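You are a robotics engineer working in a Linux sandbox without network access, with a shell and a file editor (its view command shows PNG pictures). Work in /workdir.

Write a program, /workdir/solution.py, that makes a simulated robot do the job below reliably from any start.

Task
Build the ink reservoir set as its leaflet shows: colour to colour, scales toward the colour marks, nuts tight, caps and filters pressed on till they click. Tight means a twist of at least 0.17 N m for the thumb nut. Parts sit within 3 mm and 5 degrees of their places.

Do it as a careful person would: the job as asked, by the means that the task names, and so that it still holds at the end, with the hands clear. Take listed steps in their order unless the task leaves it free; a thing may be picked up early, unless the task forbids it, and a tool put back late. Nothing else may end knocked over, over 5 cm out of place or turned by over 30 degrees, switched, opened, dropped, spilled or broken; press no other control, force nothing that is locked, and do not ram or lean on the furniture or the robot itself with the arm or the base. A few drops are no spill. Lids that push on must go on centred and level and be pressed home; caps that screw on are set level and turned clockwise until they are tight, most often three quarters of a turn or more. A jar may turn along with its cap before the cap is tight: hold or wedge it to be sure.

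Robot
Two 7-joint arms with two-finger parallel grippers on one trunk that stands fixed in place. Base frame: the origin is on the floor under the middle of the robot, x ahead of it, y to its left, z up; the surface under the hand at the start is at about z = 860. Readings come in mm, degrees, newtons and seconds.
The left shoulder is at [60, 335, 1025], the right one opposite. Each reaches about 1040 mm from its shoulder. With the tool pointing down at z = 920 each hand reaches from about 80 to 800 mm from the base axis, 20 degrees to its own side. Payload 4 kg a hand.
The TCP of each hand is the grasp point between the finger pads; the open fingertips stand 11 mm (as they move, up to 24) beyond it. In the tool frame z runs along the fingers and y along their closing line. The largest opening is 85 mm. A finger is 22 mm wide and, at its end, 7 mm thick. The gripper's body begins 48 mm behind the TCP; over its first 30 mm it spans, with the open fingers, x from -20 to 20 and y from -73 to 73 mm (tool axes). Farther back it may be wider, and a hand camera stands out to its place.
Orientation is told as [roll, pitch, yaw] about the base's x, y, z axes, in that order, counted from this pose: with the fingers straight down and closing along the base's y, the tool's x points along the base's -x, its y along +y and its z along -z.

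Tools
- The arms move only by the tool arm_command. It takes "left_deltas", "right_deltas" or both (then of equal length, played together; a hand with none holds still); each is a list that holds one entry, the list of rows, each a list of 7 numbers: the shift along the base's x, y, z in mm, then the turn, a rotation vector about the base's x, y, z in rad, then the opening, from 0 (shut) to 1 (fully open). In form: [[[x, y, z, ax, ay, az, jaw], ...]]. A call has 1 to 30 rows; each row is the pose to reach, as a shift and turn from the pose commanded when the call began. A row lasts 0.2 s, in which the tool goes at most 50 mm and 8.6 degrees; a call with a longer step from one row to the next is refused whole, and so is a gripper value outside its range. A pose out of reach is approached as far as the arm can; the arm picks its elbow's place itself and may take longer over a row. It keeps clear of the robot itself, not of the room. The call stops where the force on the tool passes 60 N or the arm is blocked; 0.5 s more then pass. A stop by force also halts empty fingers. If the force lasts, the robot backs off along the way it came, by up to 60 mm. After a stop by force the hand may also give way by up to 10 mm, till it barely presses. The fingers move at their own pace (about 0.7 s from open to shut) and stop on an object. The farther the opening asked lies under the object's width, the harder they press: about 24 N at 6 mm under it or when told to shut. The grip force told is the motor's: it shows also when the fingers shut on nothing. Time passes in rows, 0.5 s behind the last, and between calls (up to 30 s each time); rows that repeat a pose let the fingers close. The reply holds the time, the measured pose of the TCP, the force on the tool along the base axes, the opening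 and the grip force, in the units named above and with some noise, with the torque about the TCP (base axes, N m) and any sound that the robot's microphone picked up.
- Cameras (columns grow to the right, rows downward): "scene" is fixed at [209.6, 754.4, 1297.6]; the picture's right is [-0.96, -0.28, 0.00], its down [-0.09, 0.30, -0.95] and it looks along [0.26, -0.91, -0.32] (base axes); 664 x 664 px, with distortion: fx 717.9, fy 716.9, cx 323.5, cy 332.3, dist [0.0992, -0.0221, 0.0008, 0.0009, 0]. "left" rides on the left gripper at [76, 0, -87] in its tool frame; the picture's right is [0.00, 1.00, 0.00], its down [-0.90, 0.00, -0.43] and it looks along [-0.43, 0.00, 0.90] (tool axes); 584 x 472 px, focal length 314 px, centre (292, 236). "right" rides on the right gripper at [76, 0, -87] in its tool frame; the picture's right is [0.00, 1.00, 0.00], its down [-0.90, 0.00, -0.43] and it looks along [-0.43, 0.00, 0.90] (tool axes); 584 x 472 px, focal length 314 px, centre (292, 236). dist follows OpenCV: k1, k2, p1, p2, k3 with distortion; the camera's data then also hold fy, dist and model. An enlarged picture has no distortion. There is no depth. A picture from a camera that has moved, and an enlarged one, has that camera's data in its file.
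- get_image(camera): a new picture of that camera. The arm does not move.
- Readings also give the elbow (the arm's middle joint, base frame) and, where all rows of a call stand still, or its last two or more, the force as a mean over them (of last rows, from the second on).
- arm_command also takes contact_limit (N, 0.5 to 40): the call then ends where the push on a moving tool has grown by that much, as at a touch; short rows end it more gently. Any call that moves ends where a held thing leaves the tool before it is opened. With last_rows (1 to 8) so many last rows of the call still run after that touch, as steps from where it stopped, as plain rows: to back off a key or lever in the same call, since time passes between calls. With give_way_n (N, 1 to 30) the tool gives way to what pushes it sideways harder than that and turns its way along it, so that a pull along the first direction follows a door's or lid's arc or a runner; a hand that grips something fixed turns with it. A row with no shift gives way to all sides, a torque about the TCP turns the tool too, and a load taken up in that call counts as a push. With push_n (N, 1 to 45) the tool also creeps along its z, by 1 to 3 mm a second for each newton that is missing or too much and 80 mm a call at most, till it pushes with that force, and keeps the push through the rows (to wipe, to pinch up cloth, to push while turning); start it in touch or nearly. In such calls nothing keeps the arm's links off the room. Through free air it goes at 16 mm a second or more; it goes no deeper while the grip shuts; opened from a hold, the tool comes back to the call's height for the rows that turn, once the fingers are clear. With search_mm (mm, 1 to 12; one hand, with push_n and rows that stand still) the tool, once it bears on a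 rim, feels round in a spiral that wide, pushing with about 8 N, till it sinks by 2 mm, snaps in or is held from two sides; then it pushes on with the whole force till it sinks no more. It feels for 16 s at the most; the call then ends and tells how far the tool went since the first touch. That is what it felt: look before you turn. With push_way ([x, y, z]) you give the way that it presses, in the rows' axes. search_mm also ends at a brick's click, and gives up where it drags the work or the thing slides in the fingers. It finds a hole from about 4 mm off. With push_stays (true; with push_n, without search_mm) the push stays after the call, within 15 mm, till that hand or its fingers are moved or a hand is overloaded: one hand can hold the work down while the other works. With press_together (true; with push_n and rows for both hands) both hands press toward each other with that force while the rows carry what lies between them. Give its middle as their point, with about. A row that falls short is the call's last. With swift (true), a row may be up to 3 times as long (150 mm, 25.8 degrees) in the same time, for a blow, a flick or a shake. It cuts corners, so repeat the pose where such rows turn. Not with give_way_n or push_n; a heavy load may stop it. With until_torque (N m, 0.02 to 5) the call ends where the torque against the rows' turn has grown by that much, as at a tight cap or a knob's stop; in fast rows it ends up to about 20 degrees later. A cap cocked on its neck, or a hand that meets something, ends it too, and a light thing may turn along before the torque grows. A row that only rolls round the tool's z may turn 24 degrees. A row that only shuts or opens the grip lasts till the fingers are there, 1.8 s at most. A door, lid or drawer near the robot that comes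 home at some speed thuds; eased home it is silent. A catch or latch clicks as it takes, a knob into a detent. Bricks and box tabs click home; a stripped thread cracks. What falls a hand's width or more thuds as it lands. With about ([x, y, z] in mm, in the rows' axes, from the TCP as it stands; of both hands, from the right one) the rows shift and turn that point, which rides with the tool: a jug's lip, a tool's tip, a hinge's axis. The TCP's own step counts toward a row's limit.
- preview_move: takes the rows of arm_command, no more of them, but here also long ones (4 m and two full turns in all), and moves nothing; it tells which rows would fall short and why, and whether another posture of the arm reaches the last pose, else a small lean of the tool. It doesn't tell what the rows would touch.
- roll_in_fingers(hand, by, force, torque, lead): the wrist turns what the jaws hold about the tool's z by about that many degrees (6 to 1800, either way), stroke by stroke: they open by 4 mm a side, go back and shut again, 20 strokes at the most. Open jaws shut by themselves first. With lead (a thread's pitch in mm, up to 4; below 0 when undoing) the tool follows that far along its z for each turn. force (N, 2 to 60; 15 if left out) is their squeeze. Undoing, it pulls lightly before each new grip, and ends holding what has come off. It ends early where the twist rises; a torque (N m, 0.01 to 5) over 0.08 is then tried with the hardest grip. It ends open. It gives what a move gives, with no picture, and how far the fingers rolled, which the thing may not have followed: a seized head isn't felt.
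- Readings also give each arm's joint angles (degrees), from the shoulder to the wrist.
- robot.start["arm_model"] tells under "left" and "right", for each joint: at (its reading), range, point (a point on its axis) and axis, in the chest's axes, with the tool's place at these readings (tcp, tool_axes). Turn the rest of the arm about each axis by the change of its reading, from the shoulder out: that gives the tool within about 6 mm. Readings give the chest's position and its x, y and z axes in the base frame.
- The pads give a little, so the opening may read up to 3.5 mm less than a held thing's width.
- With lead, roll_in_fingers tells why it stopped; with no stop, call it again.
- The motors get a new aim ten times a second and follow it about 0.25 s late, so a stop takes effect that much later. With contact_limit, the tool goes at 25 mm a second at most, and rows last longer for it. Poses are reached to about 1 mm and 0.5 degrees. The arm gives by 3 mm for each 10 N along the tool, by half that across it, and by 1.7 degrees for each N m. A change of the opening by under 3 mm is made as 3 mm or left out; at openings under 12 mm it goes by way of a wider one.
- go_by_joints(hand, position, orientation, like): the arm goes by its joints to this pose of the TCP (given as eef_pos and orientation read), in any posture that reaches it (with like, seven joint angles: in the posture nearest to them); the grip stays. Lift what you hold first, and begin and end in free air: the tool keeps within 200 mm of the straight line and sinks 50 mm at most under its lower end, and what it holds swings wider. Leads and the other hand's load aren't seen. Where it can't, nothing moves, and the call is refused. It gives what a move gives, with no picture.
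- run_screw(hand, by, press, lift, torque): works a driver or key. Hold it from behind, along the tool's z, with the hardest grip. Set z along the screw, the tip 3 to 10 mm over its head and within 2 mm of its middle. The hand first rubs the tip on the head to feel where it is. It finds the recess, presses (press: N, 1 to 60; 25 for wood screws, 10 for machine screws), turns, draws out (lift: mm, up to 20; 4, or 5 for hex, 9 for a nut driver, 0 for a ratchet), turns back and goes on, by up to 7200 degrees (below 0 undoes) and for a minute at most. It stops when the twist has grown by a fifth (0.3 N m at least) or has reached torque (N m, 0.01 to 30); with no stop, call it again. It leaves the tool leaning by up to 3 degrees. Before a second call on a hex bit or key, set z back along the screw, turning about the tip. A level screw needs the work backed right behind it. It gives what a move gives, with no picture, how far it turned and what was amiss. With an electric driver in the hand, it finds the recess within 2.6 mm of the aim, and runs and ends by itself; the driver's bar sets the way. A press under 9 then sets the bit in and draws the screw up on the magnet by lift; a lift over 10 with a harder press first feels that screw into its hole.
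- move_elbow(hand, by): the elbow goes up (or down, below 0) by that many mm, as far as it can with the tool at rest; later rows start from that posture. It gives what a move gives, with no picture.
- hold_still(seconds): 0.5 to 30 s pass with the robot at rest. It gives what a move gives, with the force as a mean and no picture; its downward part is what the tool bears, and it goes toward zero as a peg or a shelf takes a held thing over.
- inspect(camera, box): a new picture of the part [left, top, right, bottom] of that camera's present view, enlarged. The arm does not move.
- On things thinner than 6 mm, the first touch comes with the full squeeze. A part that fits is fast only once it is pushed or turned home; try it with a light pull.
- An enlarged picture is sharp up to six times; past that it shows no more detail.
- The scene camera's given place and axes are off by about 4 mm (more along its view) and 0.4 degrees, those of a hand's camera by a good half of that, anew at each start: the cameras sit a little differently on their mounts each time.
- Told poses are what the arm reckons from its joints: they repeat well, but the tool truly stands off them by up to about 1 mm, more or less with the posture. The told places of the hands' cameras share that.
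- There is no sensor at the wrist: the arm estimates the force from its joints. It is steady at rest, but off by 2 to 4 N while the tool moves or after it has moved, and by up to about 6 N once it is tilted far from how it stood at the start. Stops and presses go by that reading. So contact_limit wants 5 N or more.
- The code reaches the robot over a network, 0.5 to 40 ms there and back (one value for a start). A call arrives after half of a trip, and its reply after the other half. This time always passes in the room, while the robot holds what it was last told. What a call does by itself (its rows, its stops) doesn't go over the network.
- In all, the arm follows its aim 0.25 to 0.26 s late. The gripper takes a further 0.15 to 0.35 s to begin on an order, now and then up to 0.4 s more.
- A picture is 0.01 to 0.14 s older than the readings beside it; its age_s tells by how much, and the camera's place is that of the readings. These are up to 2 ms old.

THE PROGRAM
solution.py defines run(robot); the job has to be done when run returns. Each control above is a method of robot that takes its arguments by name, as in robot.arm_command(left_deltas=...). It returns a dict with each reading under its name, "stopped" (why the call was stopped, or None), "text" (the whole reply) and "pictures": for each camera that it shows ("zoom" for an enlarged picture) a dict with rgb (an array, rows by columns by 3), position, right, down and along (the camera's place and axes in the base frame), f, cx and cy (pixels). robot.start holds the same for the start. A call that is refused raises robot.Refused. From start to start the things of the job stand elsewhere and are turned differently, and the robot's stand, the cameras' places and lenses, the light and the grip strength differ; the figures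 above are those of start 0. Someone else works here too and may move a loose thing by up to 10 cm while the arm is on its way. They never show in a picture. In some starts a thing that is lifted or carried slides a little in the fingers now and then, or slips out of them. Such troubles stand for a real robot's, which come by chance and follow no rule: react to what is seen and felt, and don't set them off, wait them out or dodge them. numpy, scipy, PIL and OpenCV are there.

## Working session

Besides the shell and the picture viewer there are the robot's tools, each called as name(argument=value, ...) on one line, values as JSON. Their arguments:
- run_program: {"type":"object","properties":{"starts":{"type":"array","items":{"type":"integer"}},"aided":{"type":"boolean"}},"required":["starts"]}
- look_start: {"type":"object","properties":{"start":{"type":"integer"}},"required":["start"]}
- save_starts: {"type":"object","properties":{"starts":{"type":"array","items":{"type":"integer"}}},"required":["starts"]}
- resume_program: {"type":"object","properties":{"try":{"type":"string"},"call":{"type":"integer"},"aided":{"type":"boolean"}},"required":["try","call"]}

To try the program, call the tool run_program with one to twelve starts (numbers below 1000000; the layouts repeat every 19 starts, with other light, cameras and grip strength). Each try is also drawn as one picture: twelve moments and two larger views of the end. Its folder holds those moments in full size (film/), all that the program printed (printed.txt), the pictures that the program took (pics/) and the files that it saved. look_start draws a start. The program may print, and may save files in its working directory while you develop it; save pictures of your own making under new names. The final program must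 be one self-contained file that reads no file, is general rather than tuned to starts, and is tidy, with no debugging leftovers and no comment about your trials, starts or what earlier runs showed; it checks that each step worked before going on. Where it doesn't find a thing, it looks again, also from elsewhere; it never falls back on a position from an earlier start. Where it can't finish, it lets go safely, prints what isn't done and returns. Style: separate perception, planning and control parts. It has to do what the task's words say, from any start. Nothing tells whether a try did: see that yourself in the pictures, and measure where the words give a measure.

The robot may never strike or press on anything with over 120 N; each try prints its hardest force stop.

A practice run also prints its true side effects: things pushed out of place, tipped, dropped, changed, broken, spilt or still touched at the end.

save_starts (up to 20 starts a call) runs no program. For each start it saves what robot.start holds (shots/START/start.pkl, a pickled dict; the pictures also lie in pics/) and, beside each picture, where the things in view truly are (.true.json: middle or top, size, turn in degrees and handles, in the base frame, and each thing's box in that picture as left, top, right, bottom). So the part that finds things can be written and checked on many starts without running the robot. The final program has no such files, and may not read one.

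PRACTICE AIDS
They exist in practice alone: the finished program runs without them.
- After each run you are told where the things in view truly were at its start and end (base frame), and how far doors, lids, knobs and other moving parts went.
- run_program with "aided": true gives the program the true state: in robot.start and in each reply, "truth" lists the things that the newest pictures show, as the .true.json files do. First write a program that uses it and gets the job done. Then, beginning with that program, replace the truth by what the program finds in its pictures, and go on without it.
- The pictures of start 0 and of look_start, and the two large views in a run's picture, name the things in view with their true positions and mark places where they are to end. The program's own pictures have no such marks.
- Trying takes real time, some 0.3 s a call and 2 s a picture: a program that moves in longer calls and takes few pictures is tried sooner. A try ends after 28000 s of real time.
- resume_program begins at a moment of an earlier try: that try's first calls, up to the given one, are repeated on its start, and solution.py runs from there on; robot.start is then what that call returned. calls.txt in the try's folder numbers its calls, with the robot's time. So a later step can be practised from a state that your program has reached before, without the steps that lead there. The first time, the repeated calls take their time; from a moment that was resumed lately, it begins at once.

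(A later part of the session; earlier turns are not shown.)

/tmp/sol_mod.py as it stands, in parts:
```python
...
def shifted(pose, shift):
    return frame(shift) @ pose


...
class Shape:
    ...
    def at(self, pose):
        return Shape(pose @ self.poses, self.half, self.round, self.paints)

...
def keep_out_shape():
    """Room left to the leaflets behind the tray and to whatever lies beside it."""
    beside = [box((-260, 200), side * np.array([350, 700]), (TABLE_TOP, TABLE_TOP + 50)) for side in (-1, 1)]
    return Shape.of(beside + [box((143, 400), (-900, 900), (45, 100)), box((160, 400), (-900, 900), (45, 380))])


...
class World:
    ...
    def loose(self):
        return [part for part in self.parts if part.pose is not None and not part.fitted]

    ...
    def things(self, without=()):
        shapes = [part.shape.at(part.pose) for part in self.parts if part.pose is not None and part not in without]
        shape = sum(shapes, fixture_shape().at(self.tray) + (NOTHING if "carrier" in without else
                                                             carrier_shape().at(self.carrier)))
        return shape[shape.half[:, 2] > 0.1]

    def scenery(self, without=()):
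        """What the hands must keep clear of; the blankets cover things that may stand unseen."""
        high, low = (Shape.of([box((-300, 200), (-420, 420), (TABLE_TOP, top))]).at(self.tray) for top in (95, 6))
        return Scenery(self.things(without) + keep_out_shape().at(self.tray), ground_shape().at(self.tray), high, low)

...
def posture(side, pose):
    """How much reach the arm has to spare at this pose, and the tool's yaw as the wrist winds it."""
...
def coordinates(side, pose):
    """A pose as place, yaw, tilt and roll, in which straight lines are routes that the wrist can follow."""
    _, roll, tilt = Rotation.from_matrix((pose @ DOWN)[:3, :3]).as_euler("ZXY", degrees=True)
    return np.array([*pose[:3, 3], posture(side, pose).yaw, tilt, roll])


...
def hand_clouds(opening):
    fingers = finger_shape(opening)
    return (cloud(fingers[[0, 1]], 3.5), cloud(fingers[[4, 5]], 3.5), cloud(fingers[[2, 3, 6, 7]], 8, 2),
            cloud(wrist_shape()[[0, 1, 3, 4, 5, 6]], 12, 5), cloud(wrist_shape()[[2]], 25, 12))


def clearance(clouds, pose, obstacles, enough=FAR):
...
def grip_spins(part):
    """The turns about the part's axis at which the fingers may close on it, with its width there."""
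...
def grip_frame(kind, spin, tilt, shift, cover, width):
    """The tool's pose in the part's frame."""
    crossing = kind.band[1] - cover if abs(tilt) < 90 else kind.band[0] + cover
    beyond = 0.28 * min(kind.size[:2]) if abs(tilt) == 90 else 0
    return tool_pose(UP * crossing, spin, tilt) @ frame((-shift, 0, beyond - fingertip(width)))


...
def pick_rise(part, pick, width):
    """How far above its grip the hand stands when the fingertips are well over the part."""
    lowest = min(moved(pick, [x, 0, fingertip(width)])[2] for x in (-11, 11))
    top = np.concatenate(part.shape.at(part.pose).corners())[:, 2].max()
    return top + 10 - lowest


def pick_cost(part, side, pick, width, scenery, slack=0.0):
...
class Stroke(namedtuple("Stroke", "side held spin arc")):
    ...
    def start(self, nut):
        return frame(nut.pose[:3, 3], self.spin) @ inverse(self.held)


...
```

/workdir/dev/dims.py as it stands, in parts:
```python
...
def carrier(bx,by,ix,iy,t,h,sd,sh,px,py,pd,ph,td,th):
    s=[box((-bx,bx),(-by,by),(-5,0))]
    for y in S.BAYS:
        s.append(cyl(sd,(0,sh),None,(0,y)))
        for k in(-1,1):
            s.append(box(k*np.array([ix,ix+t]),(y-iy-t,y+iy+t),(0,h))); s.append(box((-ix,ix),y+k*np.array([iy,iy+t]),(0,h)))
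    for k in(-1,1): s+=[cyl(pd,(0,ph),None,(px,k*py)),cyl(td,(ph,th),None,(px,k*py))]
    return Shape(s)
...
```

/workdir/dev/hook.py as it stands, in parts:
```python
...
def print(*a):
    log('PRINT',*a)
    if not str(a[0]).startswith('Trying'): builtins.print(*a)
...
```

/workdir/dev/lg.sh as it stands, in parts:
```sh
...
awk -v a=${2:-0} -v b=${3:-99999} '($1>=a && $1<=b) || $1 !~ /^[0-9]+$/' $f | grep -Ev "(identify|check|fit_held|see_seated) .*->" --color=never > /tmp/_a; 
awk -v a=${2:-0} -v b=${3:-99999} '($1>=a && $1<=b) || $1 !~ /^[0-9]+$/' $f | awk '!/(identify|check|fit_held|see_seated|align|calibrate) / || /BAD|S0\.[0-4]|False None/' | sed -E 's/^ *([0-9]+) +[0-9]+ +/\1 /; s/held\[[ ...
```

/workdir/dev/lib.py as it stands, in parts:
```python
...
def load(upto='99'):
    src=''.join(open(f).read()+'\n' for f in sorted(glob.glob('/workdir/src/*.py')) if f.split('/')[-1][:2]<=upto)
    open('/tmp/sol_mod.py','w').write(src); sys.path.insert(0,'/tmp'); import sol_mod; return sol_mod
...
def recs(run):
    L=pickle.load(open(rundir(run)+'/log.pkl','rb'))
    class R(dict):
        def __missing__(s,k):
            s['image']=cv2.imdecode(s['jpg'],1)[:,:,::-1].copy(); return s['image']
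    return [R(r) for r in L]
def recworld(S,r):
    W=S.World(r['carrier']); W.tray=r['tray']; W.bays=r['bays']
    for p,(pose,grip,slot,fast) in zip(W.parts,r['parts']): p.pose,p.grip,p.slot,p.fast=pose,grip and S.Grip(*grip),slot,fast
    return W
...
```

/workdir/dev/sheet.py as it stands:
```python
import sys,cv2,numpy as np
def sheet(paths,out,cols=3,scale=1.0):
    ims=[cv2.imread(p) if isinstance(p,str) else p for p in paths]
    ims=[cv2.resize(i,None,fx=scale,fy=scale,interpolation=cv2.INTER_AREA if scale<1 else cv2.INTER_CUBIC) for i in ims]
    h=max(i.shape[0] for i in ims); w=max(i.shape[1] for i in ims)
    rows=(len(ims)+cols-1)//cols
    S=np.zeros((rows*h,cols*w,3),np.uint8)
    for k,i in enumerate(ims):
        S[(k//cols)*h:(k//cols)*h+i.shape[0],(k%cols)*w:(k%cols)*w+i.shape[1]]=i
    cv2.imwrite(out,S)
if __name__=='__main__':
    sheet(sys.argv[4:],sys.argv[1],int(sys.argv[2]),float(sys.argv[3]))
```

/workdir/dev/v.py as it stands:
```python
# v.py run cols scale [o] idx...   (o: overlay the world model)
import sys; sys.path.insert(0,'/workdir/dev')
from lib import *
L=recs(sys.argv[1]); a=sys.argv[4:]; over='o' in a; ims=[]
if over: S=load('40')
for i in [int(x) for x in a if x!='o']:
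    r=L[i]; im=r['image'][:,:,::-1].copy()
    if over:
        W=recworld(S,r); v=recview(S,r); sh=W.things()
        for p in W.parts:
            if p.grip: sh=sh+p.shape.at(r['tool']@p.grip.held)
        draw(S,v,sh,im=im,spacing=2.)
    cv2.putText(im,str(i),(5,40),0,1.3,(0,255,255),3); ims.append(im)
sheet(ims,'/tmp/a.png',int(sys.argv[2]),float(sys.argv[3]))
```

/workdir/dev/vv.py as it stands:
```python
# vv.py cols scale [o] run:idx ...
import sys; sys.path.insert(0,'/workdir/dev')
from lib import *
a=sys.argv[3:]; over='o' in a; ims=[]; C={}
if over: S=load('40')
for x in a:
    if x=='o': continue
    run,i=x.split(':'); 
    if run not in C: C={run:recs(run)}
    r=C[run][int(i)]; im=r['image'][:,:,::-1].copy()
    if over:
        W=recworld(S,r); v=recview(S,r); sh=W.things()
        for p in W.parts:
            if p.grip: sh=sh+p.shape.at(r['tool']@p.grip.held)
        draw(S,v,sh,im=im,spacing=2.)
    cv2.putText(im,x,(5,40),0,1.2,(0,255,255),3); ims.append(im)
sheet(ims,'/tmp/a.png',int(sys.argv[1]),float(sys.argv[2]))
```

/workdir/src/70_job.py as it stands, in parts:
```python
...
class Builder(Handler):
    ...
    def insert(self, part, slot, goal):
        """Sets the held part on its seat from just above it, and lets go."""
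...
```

run_program(starts=[0])

```text
start 0: the program ran to its end; ended at 28 s after 17 calls; force stops 0; side effects: none; picture: runs/026_start0/film.png
truly, at the start (base frame, mm): port seal middle [402.0, 18.0, 865.0], turned -92.0 degrees; black reservoir middle [633.0, 133.0, 910.0], turned 165.0 degrees; port seal middle [411.0, -75.0, 868.0], turned -106.0 degrees; blue reservoir middle [459.0, 139.0, 910.0], turned 26.0 degrees; port seal middle [532.0, -47.0, 871.0], turned -104.0 degrees; pink reservoir middle [616.0, 215.0, 910.0], turned -88.0 degrees; port seal middle [505.0, -266.0, 871.0], turned -104.0 degrees; yellow reservoir middle [536.0, 199.0, 910.0], turned 31.0 degrees; strap bar middle [461.0, -50.0, 878.0], turned -90.0 degrees; thumb nut middle [690.0, -313.0, 867.0], turned -104.0 degrees; thumb nut middle [688.0, -263.0, 867.0], turned -62.0 degrees; black filler cap middle [637.0, -291.0, 873.0], turned 162.0 degrees; blue filler cap middle [508.0, -181.0, 873.0], turned -35.0 degrees; pink filler cap middle [572.0, -299.0, 873.0], turned 170.0 degrees; yellow filler cap middle [442.0, -320.0, 873.0], turned -103.0 degrees; black vent filter middle [411.0, -182.0, 870.0], turned -23.0 degrees
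truly, at the end (base frame, mm): port seal middle [402.0, 18.0, 865.0], turned -92.0 degrees; black reservoir middle [633.0, 133.0, 910.0], turned 165.0 degrees; port seal middle [411.0, -75.0, 868.0], turned -106.0 degrees; blue reservoir middle [459.0, 139.0, 910.0], turned 26.0 degrees; port seal middle [532.0, -47.0, 871.0], turned -104.0 degrees; pink reservoir middle [616.0, 215.0, 910.0], turned -88.0 degrees; port seal middle [505.0, -266.0, 871.0], turned -104.0 degrees; yellow reservoir middle [536.0, 199.0, 910.0], turned 31.0 degrees; strap bar middle [461.0, -50.0, 878.0], turned -90.0 degrees; thumb nut middle [690.0, -313.0, 867.0], turned -104.0 degrees; thumb nut middle [688.0, -263.0, 867.0], turned -62.0 degrees; black filler cap middle [637.0, -291.0, 873.0], turned 162.0 degrees; blue filler cap middle [508.0, -181.0, 873.0], turned -35.0 degrees; pink filler cap middle [572.0, -299.0, 873.0], turned 170.0 degrees; yellow filler cap middle [442.0, -320.0, 873.0], turned -103.0 degrees; black vent filter middle [411.0, -182.0, 870.0], turned -23.0 degrees
883.8] [-1.4, -2.9, 17.1] None ["right joints allow a turn about the tool's z of: [360.0, -110.0]"]
rise 8.3 [312.8, -202.2, 903.0] [0.9, -0.7, -2.0] None ["right joints allow a turn about the tool's z of: [330.0, -110.0]"]
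wait 9.1 [313.0, -202.0, 903.1] [0.9, -0.7, -1.6] None ["right joints allow a turn about the tool's z of: [330.0, -110.0]"]
rise 10.2 [312.6, -201.8, 908.8] [0.4, 0.6, -0.6] None ["right joints allow a turn about the tool's z of: [330.0, -110.0]"]
lower 13.1 [313.2, -202.4, 884.0] [-0.6, -0.4, 0.2] stopped in row 12 (right hand): the force on the tool changed by as much as was asked; the commanded pose now lies on the row's line, as far along as the tool got ["right joints allow a turn about the tool's z of: [360.0, -110.0]", "stopped in row 12 (right hand): the force on the tool changed by as much as was asked; the commanded pose now lies on the row's line, as far along as the tool got"]
push 15.6 [313.2, -202.3, 883.9] [-3.3, -2.8, 17.6] None ["right joints allow a turn about the tool's z of: [360.0, -110.0]"]
rise 16.8 [312.4, -201.8, 903.0] [1.1, -0.6, -1.4] None ["right joints allow a turn about the tool's z of: [330.0, -110.0]"]
wait 17.5 [312.4, -201.8, 902.7] [1.1, -0.6, -1.3] None ["right joints allow a turn about the tool's z of: [330.0, -110.0]"]
rise 18.6 [313.3, -202.5, 907.9] [0.6, 0.0, -1.1] None ["right joints allow a turn about the tool's z of: [330.0, -110.0]"]
lower 21.6 [313.0, -202.4, 883.9] [0.2, -0.7, 0.2] stopped in row 12 (right hand): the force on the tool changed by as much as was asked; the commanded pose now lies on the row's line, as far along as the tool got ["right joints allow a turn about the tool's z of: [360.0, -110.0]", "stopped in row 12 (right hand): the force on the tool changed by as much as was asked; the commanded pose now lies on the row's line, as far along as the tool got"]
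push 24.1 [313.0, -202.4, 883.8] [-2.8, -2.9, 17.8] None ["right joints allow a turn about the tool's z of: [360.0, -110.0]"]
wait 24.9 [313.0, -202.4, 883.8] [-2.8, -2.9, 17.7] None ["right joints allow a turn about the tool's z of: [360.0, -110.0]"]
rise 26.0 [313.0, -202.3, 903.1] [-0.2, -0.8, -1.2] None ["right joints allow a turn about the tool's z of: [330.0, -110.0]"]
wait 26.8 [313.2, -202.3, 903.2] [0.0, -0.4, -1.3] None ["right joints allow a turn about the tool's z of: [330.0, -110.0]"]
rise 27.9 [313.0, -202.6, 907.5] [-0.6, -1.1, -2.3] None ["right joints allow a turn about the tool's z of: [330.0, -110.0]"]
```

```bash
cd /workdir; cat > solution.py <<'E'
import numpy as np
def run(robot):
    P=[np.array(robot.start['right_eef_pos'])]
    def cmd(name,rows,jaw=0.0,**k):
        r=robot.arm_command(right_deltas=[[[*map(float,x),0,0,0,jaw] for x in rows]],**k); P[0]=np.array(r['right_eef_pos'])
        print(name,r['time_s'],r['right_eef_pos'],r['right_wrist_force'][2],r['right_grip_width'],(r['stopped'] or '')[:40]); return r
    d=np.array([508,-181,925])-P[0]
    cmd('go',[d*i/8 for i in range(1,9)],.4)
    for trial in range(2):
        d=np.array([508,-181,893.8])-P[0]
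        cmd('down',[d*i/4 for i in range(1,5)],.4)
        cmd('shut',[[0,0,0]])
        cmd('up',[[0,0,6]])
        cmd('lower',[[0,0,-2.*i] for i in range(1,5)],contact_limit=10)
        cmd('push',[[0,0,0]]*10,push_n=17,push_way=[0,0,-1])
        if trial: cmd('relax',[[0,0,5]])
        cmd('open',[[0,0,0]],.34)
        cmd('rise',[[0,0,22*i/2] for i in range(1,3)],.34)
        cmd('wait',[[0,0,0]],.34)
E
```

```text
(no output)
```

run_program(starts=[0], aided=true)

```text
start 0: the program ran to its end; ended at 24 s after 18 calls; force stops 0; side effects: none; picture: runs/027_start0/film.png
truly, at the start (base frame, mm): port seal middle [402.0, 18.0, 865.0], turned -92.0 degrees; black reservoir middle [633.0, 133.0, 910.0], turned 165.0 degrees; port seal middle [411.0, -75.0, 868.0], turned -106.0 degrees; blue reservoir middle [459.0, 139.0, 910.0], turned 26.0 degrees; port seal middle [532.0, -47.0, 871.0], turned -104.0 degrees; pink reservoir middle [616.0, 215.0, 910.0], turned -88.0 degrees; port seal middle [505.0, -266.0, 871.0], turned -104.0 degrees; yellow reservoir middle [536.0, 199.0, 910.0], turned 31.0 degrees; strap bar middle [461.0, -50.0, 878.0], turned -90.0 degrees; thumb nut middle [690.0, -313.0, 867.0], turned -104.0 degrees; thumb nut middle [688.0, -263.0, 867.0], turned -62.0 degrees; black filler cap middle [637.0, -291.0, 873.0], turned 162.0 degrees; blue filler cap middle [508.0, -181.0, 873.0], turned -35.0 degrees; pink filler cap middle [572.0, -299.0, 873.0], turned 170.0 degrees; yellow filler cap middle [442.0, -320.0, 873.0], turned -103.0 degrees; black vent filter middle [411.0, -182.0, 870.0], turned -23.0 degrees
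truly, at the end (base frame, mm): port seal middle [402.0, 18.0, 865.0], turned -92.0 degrees; black reservoir middle [633.0, 133.0, 910.0], turned 165.0 degrees; port seal middle [411.0, -75.0, 868.0], turned -106.0 degrees; blue reservoir middle [459.0, 139.0, 910.0], turned 26.0 degrees; port seal middle [532.0, -47.0, 871.0], turned -104.0 degrees; pink reservoir middle [616.0, 215.0, 910.0], turned -88.0 degrees; port seal middle [505.0, -266.0, 871.0], turned -104.0 degrees; yellow reservoir middle [536.0, 199.0, 910.0], turned 31.0 degrees; strap bar middle [461.0, -50.0, 878.0], turned -90.0 degrees; thumb nut middle [690.0, -313.0, 867.0], turned -104.0 degrees; thumb nut middle [688.0, -263.0, 867.0], turned -62.0 degrees; black filler cap middle [637.0, -291.0, 873.0], turned 162.0 degrees; blue filler cap middle [472.0, -267.0, 873.0], turned -7.0 degrees; pink filler cap middle [572.0, -299.0, 873.0], turned 170.0 degrees; yellow filler cap middle [442.0, -320.0, 873.0], turned -103.0 degrees; black vent filter middle [411.0, -182.0, 870.0], turned -23.0 degrees
go 2.3 [507.8, -180.9, 924.6] -0.7 34.1 
down 3.7 [507.9, -181.4, 894.3] -0.4 34.1 
shut 4.8 [507.8, -181.4, 894.3] -0.3 0.0 
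up 5.5 [507.7, -181.7, 900.2] -1.4 0.0 
lower 6.9 [508.0, -181.3, 892.4] 0.3 0.0 
push 9.4 [508.1, -181.1, 889.8] 17.4 0.0 
open 11.2 [508.7, -181.0, 889.9] -0.5 28.8 
rise 12.2 [507.9, -181.5, 902.9] -1.2 28.8 
wait 12.9 [508.1, -181.6, 903.0] -1.2 28.8 
down 14.3 [508.0, -180.3, 893.5] 0.1 34.1 
shut 15.6 [508.0, -180.4, 893.5] 0.2 0.0 
up 16.3 [507.8, -180.9, 900.2] -1.0 0.0 
lower 17.7 [507.9, -180.2, 891.7] 0.7 0.0 
push 20.2 [508.2, -180.4, 889.7] 17.4 0.0 
relax 20.9 [508.2, -180.4, 889.7] 7.6 0.0 
open 22.7 [508.0, -180.3, 889.7] -0.4 28.8 
rise 23.6 [508.2, -180.7, 908.2] -0.9 28.8 
wait 24.4 [507.9, -180.4, 908.2] -1.0 28.8
```

```bash
cd /workdir; awk '$1>=85 && $1<=330' runs/025_start10/log.txt | grep -v "identify.*-> None  #" | sed -E 's/^ *([0-9]+) +[0-9]+ +/\1 /; s/\.0([],^ ])/\1/g; s/, /,/g' | cut -c1-150 | head -90
```

```text
85 identify [609.9,213.1,906.1] -> None pink reservoir [615.5,215.7,865.7]^0 err[-0.6,0.7,-0.4] tilt0 #48 (3.4s)
86 identify [609,148.2,906.1] -> None black reservoir [611.4,148.2,865.7]^0 err[-0.6,0.1,-0.4] tilt0 #49 (5.3s)
91 check port seal -> True [399.3,-144.9,860.1]^0 n2 err[-1.7,0.1,0.1] tilt0 #51 
92 check strap bar -> True [458.9,-49.9,874.1]^0 n2 err[-2.1,0.1,0.1] tilt0 #52 (7.0s)
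93 check yellow filler cap -> True [476.4,-328.7,866.1]^0 n2 err[-0.6,0.3,-0] tilt0 #53 (393.2s)
94 check black vent filter -> True [402.3,-371.7,860.1]^0 n2 err[-0.7,-0.7,0.1] tilt0 #54 (6.3s)
101 check port seal -> True [400.3,74,860.1]^0 n2 err[-1.7,0,0.1] tilt0 #57 
105 check black reservoir -> True [609.9,148.9,865.7]^0 n2 err[-2.1,0.7,-0.4] tilt0 #59 (8.5s)
106 check yellow vent filter -> True [537.8,61.3,866.1]^0 n2  #60 (6.2s)
107 identify [530.2,162.5,906.1] -> None yellow reservoir [502.9,216.3,865.7]^0 err[-3.1,1.3,-0.4] tilt0 #61 (4.6s)
107 > advance port seal
107 plan port seal -> T13.7 left held[-3,0,29.5]^0 pick[654,117,896,0,0,0] place[603,23,901,90,0,0]  (20.1s)
107 plan port seal -> T4 right held[-0,0,27.5]^0 pick[400,74,888,-180,0,0] place[603,26,899,-270,0,0]  (3.7s)
112 check port seal -> True [400.9,74.2,860.1]^0 n3 err[-1.1,0.2,0.1] tilt0 #62 
117 lower 887.6 10 -> -0.3 at[401.4,73.4,887.3]^0.3 w27.2 F0.2 T0.11 
120 fit_held port seal -> S0.64 [-1,0.2,27.5]^0 err[-1.5,0.3,-0.1] tilt0 w16 #64 
122 fit_held port seal -> S0.62 [-1,-0.2,27.8]^0 err[-2.2,-0.2,-1.4] tilt1 w16 #65 
124 fit_held port seal -> S0.68 [-1,0.6,31.3]^0 err[-1.3,0.4,-0.7] tilt0 w16 #66 
126 fit_held port seal -> S0.70 [-1,0.5,31.2]^0 err[-1.4,0.7,-0.6] tilt0 w16 #67 
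128 fit_held port seal -> S0.74 [-1,0.6,30.8]^0 err[-1.6,1.1,-0] tilt0 w16 #68 
129 align port seal black -> [-0.4,-1.4,-0]^0  
133 lower 901.3 10 -> 0.6 at[602.9,24.6,901.9]^0.4 w16.8 F3.9 T0.26 
137 see_seated port seal -> S0.75 [602.1,25.4,871.1]^0 err[-1.9,0.4,0] tilt0 #70 
137 > advance port seal [blue,pink,yellow]
137 plan port seal -> T13.7 left held[-3,0,29.5]^0 pick[654,117,896,0,0,0] place[603,-27,901,90,0,0]  (16.0s)
137 plan port seal -> T4 right held[-0,0,27.5]^0 pick[399,-145,888,-180,0,0] place[603,-24,899,-270,0,0]  
143 check port seal -> True [400,-144.9,860.1]^0 n3 err[-1,0.1,0.1] tilt0 #71 
145 check black filler cap -> True [463.3,-233.5,866.1]^0 n3 err[-0.7,0.5,-0] tilt0 #73 
149 lower 887.6 10 -> -1 at[400.4,-145,886.6]^0.2 w25.9 F1.5 T0.13 
152 fit_held port seal -> S0.56 [-1.4,0.2,27.5]^0 err[-2,-0.2,-0.6] tilt2 w16.3 #74 
153 PRINT Trying again: the port seal has slipped in the fingers.
153 > advance port seal [blue,pink,yellow]
153 plan port seal -> T13.7 left held[-3,0,29.5]^0 pick[654,117,896,0,0,0] place[603,-27,901,90,0,0]  (16.5s)
153 plan port seal -> T7.9 right held[0.7,0,28.4]^10 pick[684,-132,888,0,-10,0] place[603,-29,899,-270,-10,0]  (11.7s)
160 check port seal -> True [686.8,-131.6,860.1]^0 n3 err[-1.2,0.4,0.1] tilt0 #75 
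163 lower 888.2 10 -> -0.5 at[682.5,-131.4,887.7]^10.1 w26.9 F0.9 T0.2 
166 fit_held port seal -> S0.31 [0.2,0.2,28.5]^10 err[-0.8,-0,-0.3] tilt0 w16.3 #77 
168 fit_held port seal -> S0.31 [0.6,0.3,27.8]^10 err[-1.3,0.8,0.6] tilt0 w16.3 #78 
170 fit_held port seal -> S0.36 [0.6,0.1,27.5]^10 err[-0.1,0.2,0.7] tilt0 w16.3 #79 
172 fit_held port seal -> S0.39 [0.5,0.7,27.2]^10 err[-1.1,-0.7,1.3] tilt0 w16.3 #80 
173 align port seal blue -> [0.2,-0.9,-0.1]^0  
175 lower 897.4 10 -> 1.6 at[603.2,-29.1,899]^10.1 w17.6 F6.1 T0.07 
179 see_seated port seal -> S0.40 [602.8,-24.1,871]^0 err[-1.2,-0.1,-0.1] tilt0 #82 
179 > advance port seal [pink,yellow]
179 plan port seal -> T15 left held[-3,0,29.5]^0 pick[654,117,896,0,0,0] place[603,-72,900,270,0,0]  (21.5s)
186 check port seal -> True [656.9,117.4,866.1]^0 n2 err[-0.1,0.4,0.1] tilt0 #83 
188 check black reservoir -> True [611.2,148.1,865.7]^0 n1 err[-0.8,-0,-0.4] tilt0 #85 (10.1s)
189 lower 895.6 10 -> -0.5 at[653.4,117.4,895.1]^0.1 w26.9 F0.2 T0.1 
192 fit_held port seal -> S0.80 [-3.5,0.8,29.5]^0 err[-0.1,0.1,0.2] tilt0 w16 #86 
194 fit_held port seal -> S0.76 [-3.5,1.3,28.9]^0 err[-0.5,0.3,0.8] tilt0 w16 #87 
197 fit_held port seal -> S0.65 [-3.5,-0.1,30.3]^0 err[-1.3,-0.7,-1.1] tilt1 w16 #88 
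199 fit_held port seal -> S0.68 [-3.5,-0.2,30.7]^0 err[-1.6,-0.9,-1.5] tilt1 w16 #89 
200 align port seal pink -> [0.1,1.2,0]^0  
203 lower 901.1 10 -> -0.1 at[603.6,-71.7,901]^0.1 w16.8 F0 T0.15 
207 see_seated port seal -> S0.93 [603,-75,871.1]^0 err[-1,-1,0] tilt0 #91 
207 > advance port seal [yellow]
207 > survey [port seal] [400.7,-145,871]
245 check black reservoir -> True [610.3,147.2,865.7]^0 n2 err[-1.7,-1,-0.4] tilt0 #103 (3.4s)
258 check blue reservoir -> True [487.5,143.6,865.7]^0 n2 err[-2.5,1.6,-0.4] tilt0 #108 
286 PRINT Trying again: a port seal is not to be found.
286 > advance port seal [yellow]
286 > survey [port seal] [400.7,-145,871]
```

```bash
cd /workdir; sed -n 149,156p runs/025_start10/calls.txt; python3 - <<'E'
import pickle,sys
sys.path.insert(0,'dev')
from lib import *
J=pickle.load(open('/workdir/runs/025_start10/joints.pkl','rb'))
for j in J:
    if 149<=j[0]<=156: print(j[0],j[1],j[3],j[4])
L=recs('25.10')
for i in (74,75,76,77,81,82,83): print(i,L[i]['call'],L[i]['width'],[(t['centre'],t['tilt']) for t in L[i]['truth'] if t['name']=='port seal'])
E
python3 dev/v.py 25.10 4 0.6 o 71 74 75 77 80 81 82 90
```

```text
149 309.6 s arm_command
150 310.7 s arm_command
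151 311.6 s arm_command
152 311.9 s inspect
153 313.2 s arm_command
154 342.8 s arm_command
155 347.4 s arm_command
156 349.8 s arm_command
149 right [401.0, -145.2, 886.6] [0.0, 0.2, -179.9]
150 right [401.1, -145.2, 886.9] [-0.1, -0.3, -179.9]
151 right [401.1, -145.2, 886.9] [0.0, -0.3, -179.9]
153 right [401.3, -145.2, 927.8] [-0.2, 0.0, -179.9]
154 right [400.7, -145.5, 1007.3] [-0.2, 0.0, -179.9]
155 right [597.5, -135.9, 1009.0] [0.1, -6.9, -55.9]
156 right [684.6, -132.2, 1009.6] [-0.2, -10.1, 0.2]
74 152 16.3 [([401.0, -145.0, 865.0], 2), ([657.0, 117.0, 871.0], 0), ([604.0, 25.0, 876.0], 0), ([688.0, -132.0, 865.0], 0)]
75 160 26.9 [([690.0, -132.0, 875.0], 0), ([657.0, 117.0, 871.0], 0), ([604.0, 25.0, 876.0], 0), ([688.0, -132.0, 865.0], 0)]
76 161 26.9 [([690.0, -132.0, 875.0], 0), ([657.0, 117.0, 871.0], 0), ([604.0, 25.0, 876.0], 0), ([688.0, -132.0, 865.0], 0)]
77 166 16.3 [([689.0, -132.0, 876.0], 4), ([657.0, 117.0, 871.0], 0), ([604.0, 25.0, 876.0], 0), ([688.0, -131.0, 865.0], 0)]
81 173 16.3 [([603.0, -23.0, 912.0], 5), ([657.0, 117.0, 871.0], 0), ([604.0, 25.0, 876.0], 0), ([603.0, -24.0, 901.0], 0)]
82 179 26.4 [([604.0, -23.0, 886.0], 0), ([657.0, 117.0, 871.0], 0), ([604.0, 25.0, 876.0], 0), ([604.0, -24.0, 876.0], 0)]
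83 186 26.9 [([604.0, -23.0, 886.0], 0), ([657.0, 117.0, 871.0], 0), ([604.0, 25.0, 876.0], 0), ([604.0, -24.0, 876.0], 0)]
```

View /tmp/a.png

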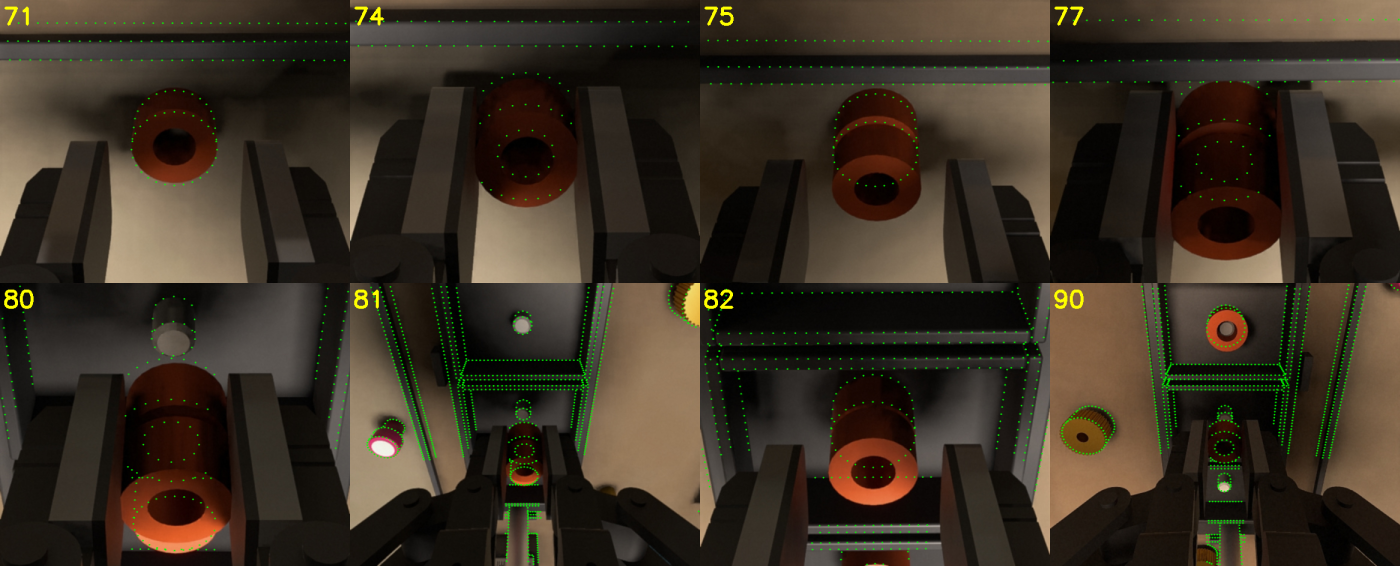

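```bash
cd /workdir; grep -n "black filler cap" runs/025_start17/log.txt | sed -E 's/^[0-9]+: *([0-9]+) +[0-9]+ +/\1 /; s/\.0([],^ ])/\1/g; s/, /,/g' | cut -c1-170 | head -34
```

```text
80 identify [493.7,225.2,875.1] -> None black filler cap [485.6,241.6,876.7]^89.9 err[113.1,257.5,9.7] tilt180 BAD #44 (3.7s)
127 check black filler cap -> False None n0  #74 (5.3s)
167 identify [377.3,-16.4,875] -> None black filler cap [377.8,-20.5,860.1]^0 err[-0.2,-0.5,-0] tilt180 #89 
705 plan black filler cap -> T4.4 right held[-3,0,27.8]^0 pick[375,-20,888,0,0,0] place[582,26,971,1,0,0]  (5.3s)
712 check black filler cap -> True [379.2,-19.7,860.1]^0 n2 err[1.2,0.3,-0] tilt180 #187 
720 fit_held black filler cap -> S0.77 [-2.7,0.2,27.8]^0 err[1.5,0.5,-0.4] tilt180 w20.8 #189 
722 fit_held black filler cap -> S0.84 [-2.7,0.1,27.9]^0 err[1.2,0.1,-0.8] tilt180 w20.8 #190 
724 fit_held black filler cap -> S0.67 [-2.7,0,27.9]^0 err[0.6,0.4,-1] tilt180 w20.8 #191 
726 fit_held black filler cap -> S0.80 [-2.7,0.1,27.3]^0 err[0.3,0.9,0] tilt180 w20.8 #192 
727 align black filler cap black -> [0.2,0.6,0]^0  
735 fit_held black filler cap -> S0.84 [-2.7,0.1,27.4]^0 err[0.4,1,-0.3] tilt180 w20.8 #194 
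736 align black filler cap black -> [0.8,-0.1,0]^0  
745 fit_held black filler cap -> S0.81 [-2.7,0.5,27.3]^0 err[1,1.3,-0.2] tilt180 w20.8 #196 
746 align black filler cap black -> [0,0.2,0]^0  
755 fit_held black filler cap -> S0.82 [-2.7,0.2,27.1]^0.1 err[0.4,1.1,-0.4] tilt180 w20.8 #198 
755 PRINT Trying again: the black filler cap does not go on.
755 > put_down black filler cap
757 fit_held black filler cap -> S0.80 [-2.7,0.4,27.7]^0 err[0.8,0.8,-0.8] tilt180 w20.8 #199 
759 fit_held black filler cap -> S0.86 [-2.7,0.2,27.3]^0 err[0.6,0.4,-0.2] tilt180 w20.8 #200 
761 fit_held black filler cap -> S0.84 [-2.7,-0.1,26.7]^0 err[0.7,0.1,-0.2] tilt180 w20.8 #201 
769 check black filler cap -> True [353,41.5,860.4]^0.1 n1 err[0,0.5,0.2] tilt180 #202 
769 plan black filler cap -> T4.4 right held[-3,-0,27.8]^0 pick[350,41,888,0,0,0] place[584,26,971,1,0,0]  
800 plan black filler cap -> T4.4 right held[-3,-0,27.8]^0 pick[350,41,888,0,0,0] place[584,26,971,1,0,0]  (4.0s)
807 check black filler cap -> True [353.4,41.7,873.8]^0 n1 err[0.4,0.7,-0.1] tilt180 #211 
868 > free black filler cap
868 > set_aside black filler cap
868 plan black filler cap -> T5.6 right held[1.2,-0,20.1]^45 pick[357,27,887,-75,45,0] place[303,-32,887,-90,-45,0]  (9.4s)
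874 check black filler cap -> False None n0  #231 
876 > survey [black filler cap] [353.4,41.7,866.8]
890 identify [359.7,41.4,875] -> None black filler cap [352.1,40.8,860]^0 err[-0.9,-0.2,-0.1] tilt180 #240 
890 plan black filler cap -> T4.4 right held[3,0,27.8]^0 pick[349,41,888,-180,0,0] place[584,26,971,-179,0,0]  (5.8s)
895 check black filler cap -> True [351.7,41.1,860]^0 n1 err[-1.3,0.1,-0.1] tilt180 #241 
901 fit_held black filler cap -> S0.78 [3,0.2,27.8]^0 err[-1.1,0.2,0.3] tilt180 w20.8 #243 
903 fit_held black filler cap -> S0.92 [3,-0.3,27.6]^0 err[-0.5,0.2,0.5] tilt180 w20.8 #244 
```

```bash
cd /workdir; for s in 4 13; do grep -h "PRINT" runs/025_start$s/log.txt | head -4; grep -h "pink filler cap" runs/025_start$s/log.txt | head -4 | cut -c1-170; done; grep -h "black filler cap" runs/025_start3/log.txt | head -24 | cut -c1-170
```

```text
 196  370  PRINT Trying again: the port seal cannot be set down as it is held.
 782 1426  PRINT Trying again: there is no way to take the pink filler cap.
 786 1443  PRINT Trying again: there is no way to take the pink filler cap.
 790 1460  PRINT Trying again: there is no way to take the pink filler cap.
  59   77    identify [694.9, -177.7, 875.0] -> None pink filler cap [699.3, -176.7, 860.0]^0.0 err[0.3, 0.3, -0.1] tilt0 #30 (3.7s)
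  73   92    check pink filler cap -> True [699.0, -176.5, 860.0]^0.0 n2 err[0.0, 0.5, -0.1] tilt0 #40 
 722 1336    check pink filler cap -> True [698.9, -176.9, 860.0]^0.0 n3 err[-0.1, 0.1, -0.1] tilt0 #172 
 745 1365    plan pink filler cap -> None  (5.2s)
 124  316  PRINT Trying again: the port seal has slipped in the fingers.
 856 1591  PRINT Trying again: there is no way to take the pink filler cap.
 861 1606  PRINT Trying again: there is no way to take the pink filler cap.
 865 1616  PRINT Trying again: there is no way to take the pink filler cap.
  70  109    identify [732.3, -230.7, 874.9] -> None pink filler cap [734.9, -230.8, 859.9]^0.0 err[-0.1, 1.2, -0.2] tilt0 #33 
  89  177    check pink filler cap -> True [735.3, -231.2, 859.9]^0.0 n2 err[0.3, 0.8, -0.2] tilt0 #48 
 759 1447    check pink filler cap -> True [734.7, -230.9, 859.9]^0.0 n3 err[-0.3, 1.1, -0.2] tilt0 #183 
 814 1520    plan pink filler cap -> None  (6.4s)
  67   78    identify [693.4, -24.3, 874.9] -> None black filler cap [703.3, -22.9, 860.0]^0.0 err[0.3, -0.9, -0.2] tilt0 #36 
 706 1370    plan black filler cap -> None  (4.1s)
 736 1416    plan black filler cap -> None  (4.0s)
 768 1462    plan black filler cap -> None  (5.0s)
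 797 1504    plan black filler cap -> None  (6.9s)
 797 1504    > free black filler cap
 797 1504      > set_aside black filler cap
 797 1504        plan black filler cap -> None  (6.4s)
 803 1524      check black filler cap -> True [703.5, -22.8, 860.0]^0.0 n2 err[0.5, -0.8, -0.2] tilt0 #195 
 804 1524      check black filler cap -> True [703.6, -22.8, 860.0]^0.0 n2 err[0.6, -0.8, -0.2] tilt0 #196 
 804 1524  PRINT Trying again: there is no way to take the black filler cap.
 804 1524    plan black filler cap -> None  (5.8s)
 804 1524    > free black filler cap
 804 1524      > set_aside black filler cap
 804 1524        plan black filler cap -> None  (8.7s)
 808 1543      check black filler cap -> True [703.1, -22.5, 860.0]^0.0 n3 err[0.1, -0.5, -0.2] tilt0 #198 
 808 1543  PRINT Trying again: there is no way to take the black filler cap.
 808 1543    plan black filler cap -> None  (7.3s)
 808 1543    > free black filler cap
 808 1543      > set_aside black filler cap
 808 1543        plan black filler cap -> None  (4.8s)
 812 1561      check black filler cap -> True [704.2, -22.7, 859.9]^0.0 n3 err[1.2, -0.7, -0.3] tilt0 #200 
 812 1561  PRINT Trying again: there is no way to take the black filler cap.
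 812 1561    plan black filler cap -> T22.2 left held[7.4, 0.0, 32.2]^10.0 pick[706, -23, 893, -15, -10, 0] place[588, 26, 976, 194, -10, 0]  (11.1s)
```

```bash
cd /workdir; python3 dev/vv.py 4 0.6 25.17:89 25.17:187 25.17:189 25.17:202 25.17:211 25.17:240 25.4:30 25.3:36; cp /tmp/a.png /tmp/b.png;  python3 dev/vv.py 4 0.6 25.17:44 25.17:74 25.17:190 25.17:192 25.3:195 25.3:200 25.4:172 25.13:183
```

```text
(no output)
```

View /tmp/b.png

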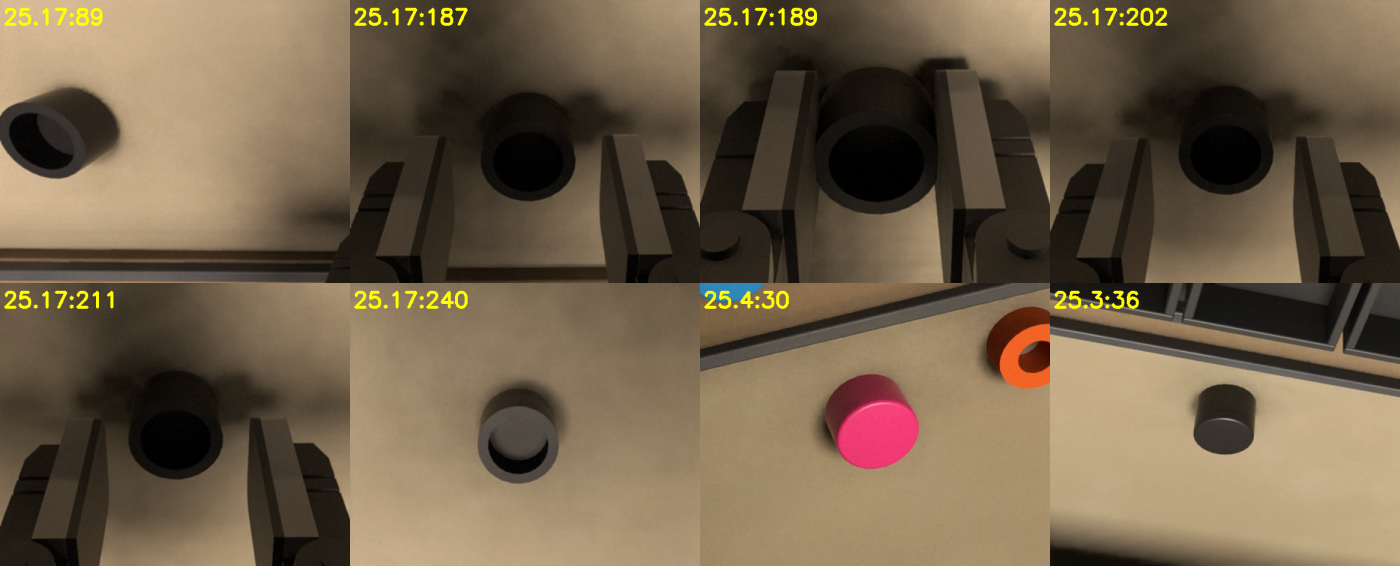

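View /tmp/a.png

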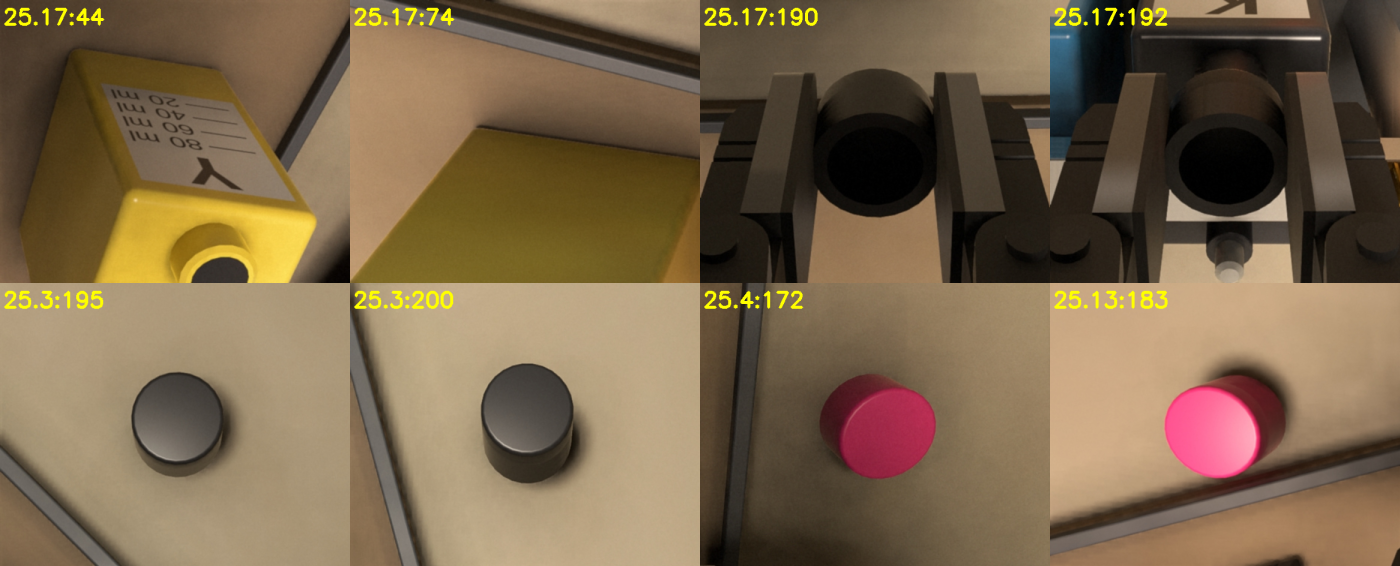

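```bash
cd /workdir; cat > dev/t_why.py <<'E'
import sys; sys.path.insert(0,'/workdir/dev')
from lib import *
S=load(); np.set_printoptions(precision=1,suppress=True)
for run,idx,name in (('25.4',-1,'pink filler cap'),('25.13',-1,'pink filler cap'),('25.3',195,'black filler cap')):
    W=recworld(S,recs(run)[idx]); part=[p for p in W.parts if str(p)==name][0]
    print(run,'carrier',W.carrier[:3,3],'part',part.middle,[ (str(p),p.middle) for p in W.loose() if p is not part and np.linalg.norm(p.middle-part.middle)<90])
    sc=W.scenery(without=[part]); res=[]
    for side in S.SIDES:
      for tilt in (0,10,18,-10,26,-18):
        for spin,width in S.grip_spins(part):
            pick=part.pose@S.grip_frame(part.kind,spin,tilt,0,9,width); rise=S.pick_rise(part,pick,width)
            spare=min(S.posture(side,S.shifted(pick,S.UP*l)).spare for l in (0,rise))
            rooms=[[S.clearance([c],pick,o,20) for c in S.hand_clouds(30)] for o in (W.things(without=[part]),S.keep_out_shape().at(W.tray))]
            res.append((min(spare-3,np.min(rooms)-1.2),side,tilt,S.coordinates(side,pick)[3].round(),round(spare),np.array(rooms).ravel(),S.pick_cost(part,side,pick,width,sc)))
    for r in sorted(res,key=lambda r:-r[0])[:5]: print('  ',*r[1:])
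E
python3 dev/t_why.py; ls runs/025_start4/film | tail -3
```

```text
25.4 carrier [603.2 -48.6 870.9] part [ 699.2 -176.7  867. ] []
   right -10 -330.0 14 [20.   6.9 15.5 -1.7 20.  20.  20.  11.7  0.5 20. ] None
   right 18 -210.0 81 [20.   5.7 20.  -3.9 20.  20.  20.  17.2 -3.  20. ] None
   right 0 -15.0 34 [12.1 20.  20.   1.5 20.  20.  20.  13.8 -4.6  5.6] None
   right 0 0.0 4 [17.4 17.4 20.   1.5 20.  20.  20.  20.  -4.6  7.5] None
   right 18 -225.0 89 [20.   2.  15.8 -2.  20.  20.  20.   8.2 -5.8 20. ] None
25.13 carrier [654.2 -98.6 870.9] part [ 735.3 -231.1  866.9] []
   right 0 -30.0 17 [-1.4 12.4 20.   1.3 20.  20.  20.  18.3 -0.2 20. ] None
   right 10 -225.0 49 [16.4 -1.8 16.9  4.6 20.  20.  20.  17.6  0.5 20. ] None
   right 0 -15.0 17 [-1.9  7.6 20.   1.3 20.  20.  20.  20.  -0.7 19.6] None
   right -10 -45.0 49 [-1.8 16.4 16.9 -4.1 20.  20.  20.  17.6  0.5 20. ] None
   right 0 -330.0 17 [12.4 -1.4 12.4 -4.3 20.  20.  20.  18.2 -0.2 20. ] None
25.3 carrier [605.8 -49.  870.8] part [703.3 -22.9 867. ] []
   left -10 -15.0 7 [14.  20.  20.  -3.4 20.  20.  20.  19.1  5.1 20. ] None
   right -10 -15.0 29 [14.  20.  20.  -3.4 20.  20.  20.  19.1  5.1 20. ] None
   right -10 -30.0 17 [ 9.8 20.  14.7 -3.9 20.  20.  20.   9.  -2.3 20. ] None
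   left -10 15.0 6 [20.  13.9 20.  -7.4 20.  20.  20.  18.9  5.  20. ] None
   right -10 15.0 1 [20.  13.9 20.  -7.4 20.  20.  20.  18.9  5.  20. ] None
09_1426s.png
10_1686s.png
11_2004s.png
```

```bash
cd /workdir; cat > dev/t_moves.py <<'E'
import sys; sys.path.insert(0,'/workdir/dev')
from lib import *
import os
for d in sorted(glob.glob('/workdir/runs/0%s_start*'%sys.argv[1])):
    if not os.path.exists(d+'/log.pkl'): continue
    L=pickle.load(open(d+'/log.pkl','rb')); last={}; out=[]
    for r in L:
        if not r['truth']: continue
        held=any(p[1] for p in r['parts']); tcp=r['tool'][:3,3]
        for t in r['truth']:
            n=t['name']; c=np.array(t['centre'])
            if n in('port seal','thumb nut'):
                prev=last.setdefault(n,[])
                if c[2]<880 and abs(c[0]-604)>3 and all(np.linalg.norm(c-p)>8 for p in prev):
                    prev.append(c)
                    if len(prev)>(4 if n=='port seal' else 2) and np.linalg.norm(c-tcp)>40: out.append((r['call'],n,c.tolist()))
            else:
                if n in last and np.linalg.norm(c-last[n])>8 and abs(c[2]-last[n][2])<8 and c[2]<913 and np.linalg.norm(c-tcp)>40: out.append((r['call'],n,last[n].tolist(),c.tolist()))
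                last[n]=c
    print(d[-14:],out[:4])
E
python3 dev/t_moves.py '2[345]' | cut -c1-330
```

```text
uns/024_start0 [(429, 'thumb nut', [546.0, 61.0, 873.0])]
uns/024_start1 [(489, 'thumb nut', [302.0, 40.0, 867.0])]
uns/024_start2 [(188, 'port seal', [654.0, -25.0, 876.0]), (216, 'port seal', [654.0, -75.0, 876.0])]
uns/024_start3 []
ns/025_start10 []
ns/025_start13 [(183, 'port seal', [654.0, -75.0, 876.0]), (213, 'port seal', [352.0, -10.0, 865.0])]
ns/025_start17 []
ns/025_start18 []
uns/025_start3 [(231, 'port seal', [353.0, 40.0, 865.0]), (238, 'port seal', [399.0, 125.0, 865.0])]
uns/025_start4 [(208, 'port seal', [354.0, 41.0, 865.0])]
uns/025_start5 []
```

```bash
cd /workdir; grep -h "blue filler cap" runs/024_start0/log.txt | head -8 | cut -c1-150; for f in runs/02[345]_start*/log.txt; do echo "$f: $(grep -h 'check.*False' $f | head -3 | awk '{printf "%s %s %s %s; ",$1,$4,$5,$6}')"; done; python3 - <<'E'
import json,glob,numpy as np,pickle
for d in sorted(glob.glob('/workdir/runs/02[345]_start*')):
    s=d.split('start')[1]
    try: L=pickle.load(open(d+'/log.pkl','rb'))
    except Exception: continue
    T=[]
    for f in glob.glob('/workdir/shots/%s/pics/*.true.json'%s):
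        j=json.load(open(f)); T+= j if isinstance(j,list) else j['things']
    out=set()
    for r in L:
        if r['call']>115: break
        for t in r['truth'] or []:
            c=np.array(t['centre']); same=[u for u in T if u['name']==t['name']]
            if same and min(np.linalg.norm(c-u['centre']) for u in same)>8 and t['name'] not in('port seal','thumb nut'): out.add((t['name'],tuple(c),tuple(same[0]['centre'])))
    print(d[-12:],out)
E
```

```text
  47   62    identify [507.7, -179.4, 875.0] -> None blue filler cap [507.7, -180.1, 866.1]^0.0 err[-0.3, 0.9, -0.1] tilt0 #20 
  64   82    check blue filler cap -> True [507.7, -180.8, 866.1]^0.0 n2 err[-0.3, 0.2, -0.1] tilt0 #33 
 794 1268    plan blue filler cap -> T4.5 right held[-3.0, 0.0, 27.8]^0.0 pick[505, -180, 894, -15, 0, 0] place[585, -23, 970, 0, 0, 0]  (6.0s)
 800 1283    check blue filler cap -> True [507.6, -180.3, 866.1]^0.0 n3 err[-0.4, 0.7, -0.1] tilt0 #207 
 809 1292    fit_held blue filler cap -> S0.73 [-2.9, -0.2, 27.8]^2.7 err[0.6, 0.7, -0.6] tilt0 w20.8 #209 
 811 1294    fit_held blue filler cap -> S0.74 [-3.3, -0.4, 27.8]^1.7 err[0.3, 1.1, -1.1] tilt1 w20.8 #210 
 813 1296    fit_held blue filler cap -> S0.44 [-3.1, -0.5, 27.8]^5.0 err[0.5, 0.5, -1.4] tilt1 w20.8 #211 
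 814 1296    align blue filler cap blue -> [0.1, -0.9, 0.0]^0.0  
runs/024_start0/log.txt: 115 thumb nut ->; 441 thumb nut ->; 888 black vent filter; 
runs/024_start1/log.txt: 104 port seal ->; 127 thumb nut ->; 
runs/024_start2/log.txt: 401 black vent filter; 986 black vent filter; 1052 black vent filter; 
runs/024_start3/log.txt: 167 port seal ->; 174 port seal ->; 192 port seal ->; 
runs/025_start10/log.txt: 
runs/025_start11/log.txt: 
runs/025_start12/log.txt: 
runs/025_start13/log.txt: 
runs/025_start15/log.txt: 
runs/025_start16/log.txt: 
runs/025_start17/log.txt: 84 black reservoir ->; 127 black filler cap; 874 black filler cap; 
runs/025_start18/log.txt: 
runs/025_start3/log.txt: 238 port seal ->; 895 black vent filter; 1423 black vent filter; 
runs/025_start4/log.txt: 
runs/025_start5/log.txt: 
runs/025_start6/log.txt: 
s/024_start0 set()
s/024_start1 set()
s/024_start2 set()
s/024_start3 set()
/025_start10 set()
/025_start13 set()
/025_start17 set()
/025_start18 set()
s/025_start3 set()
s/025_start4 set()
s/025_start5 set()
```

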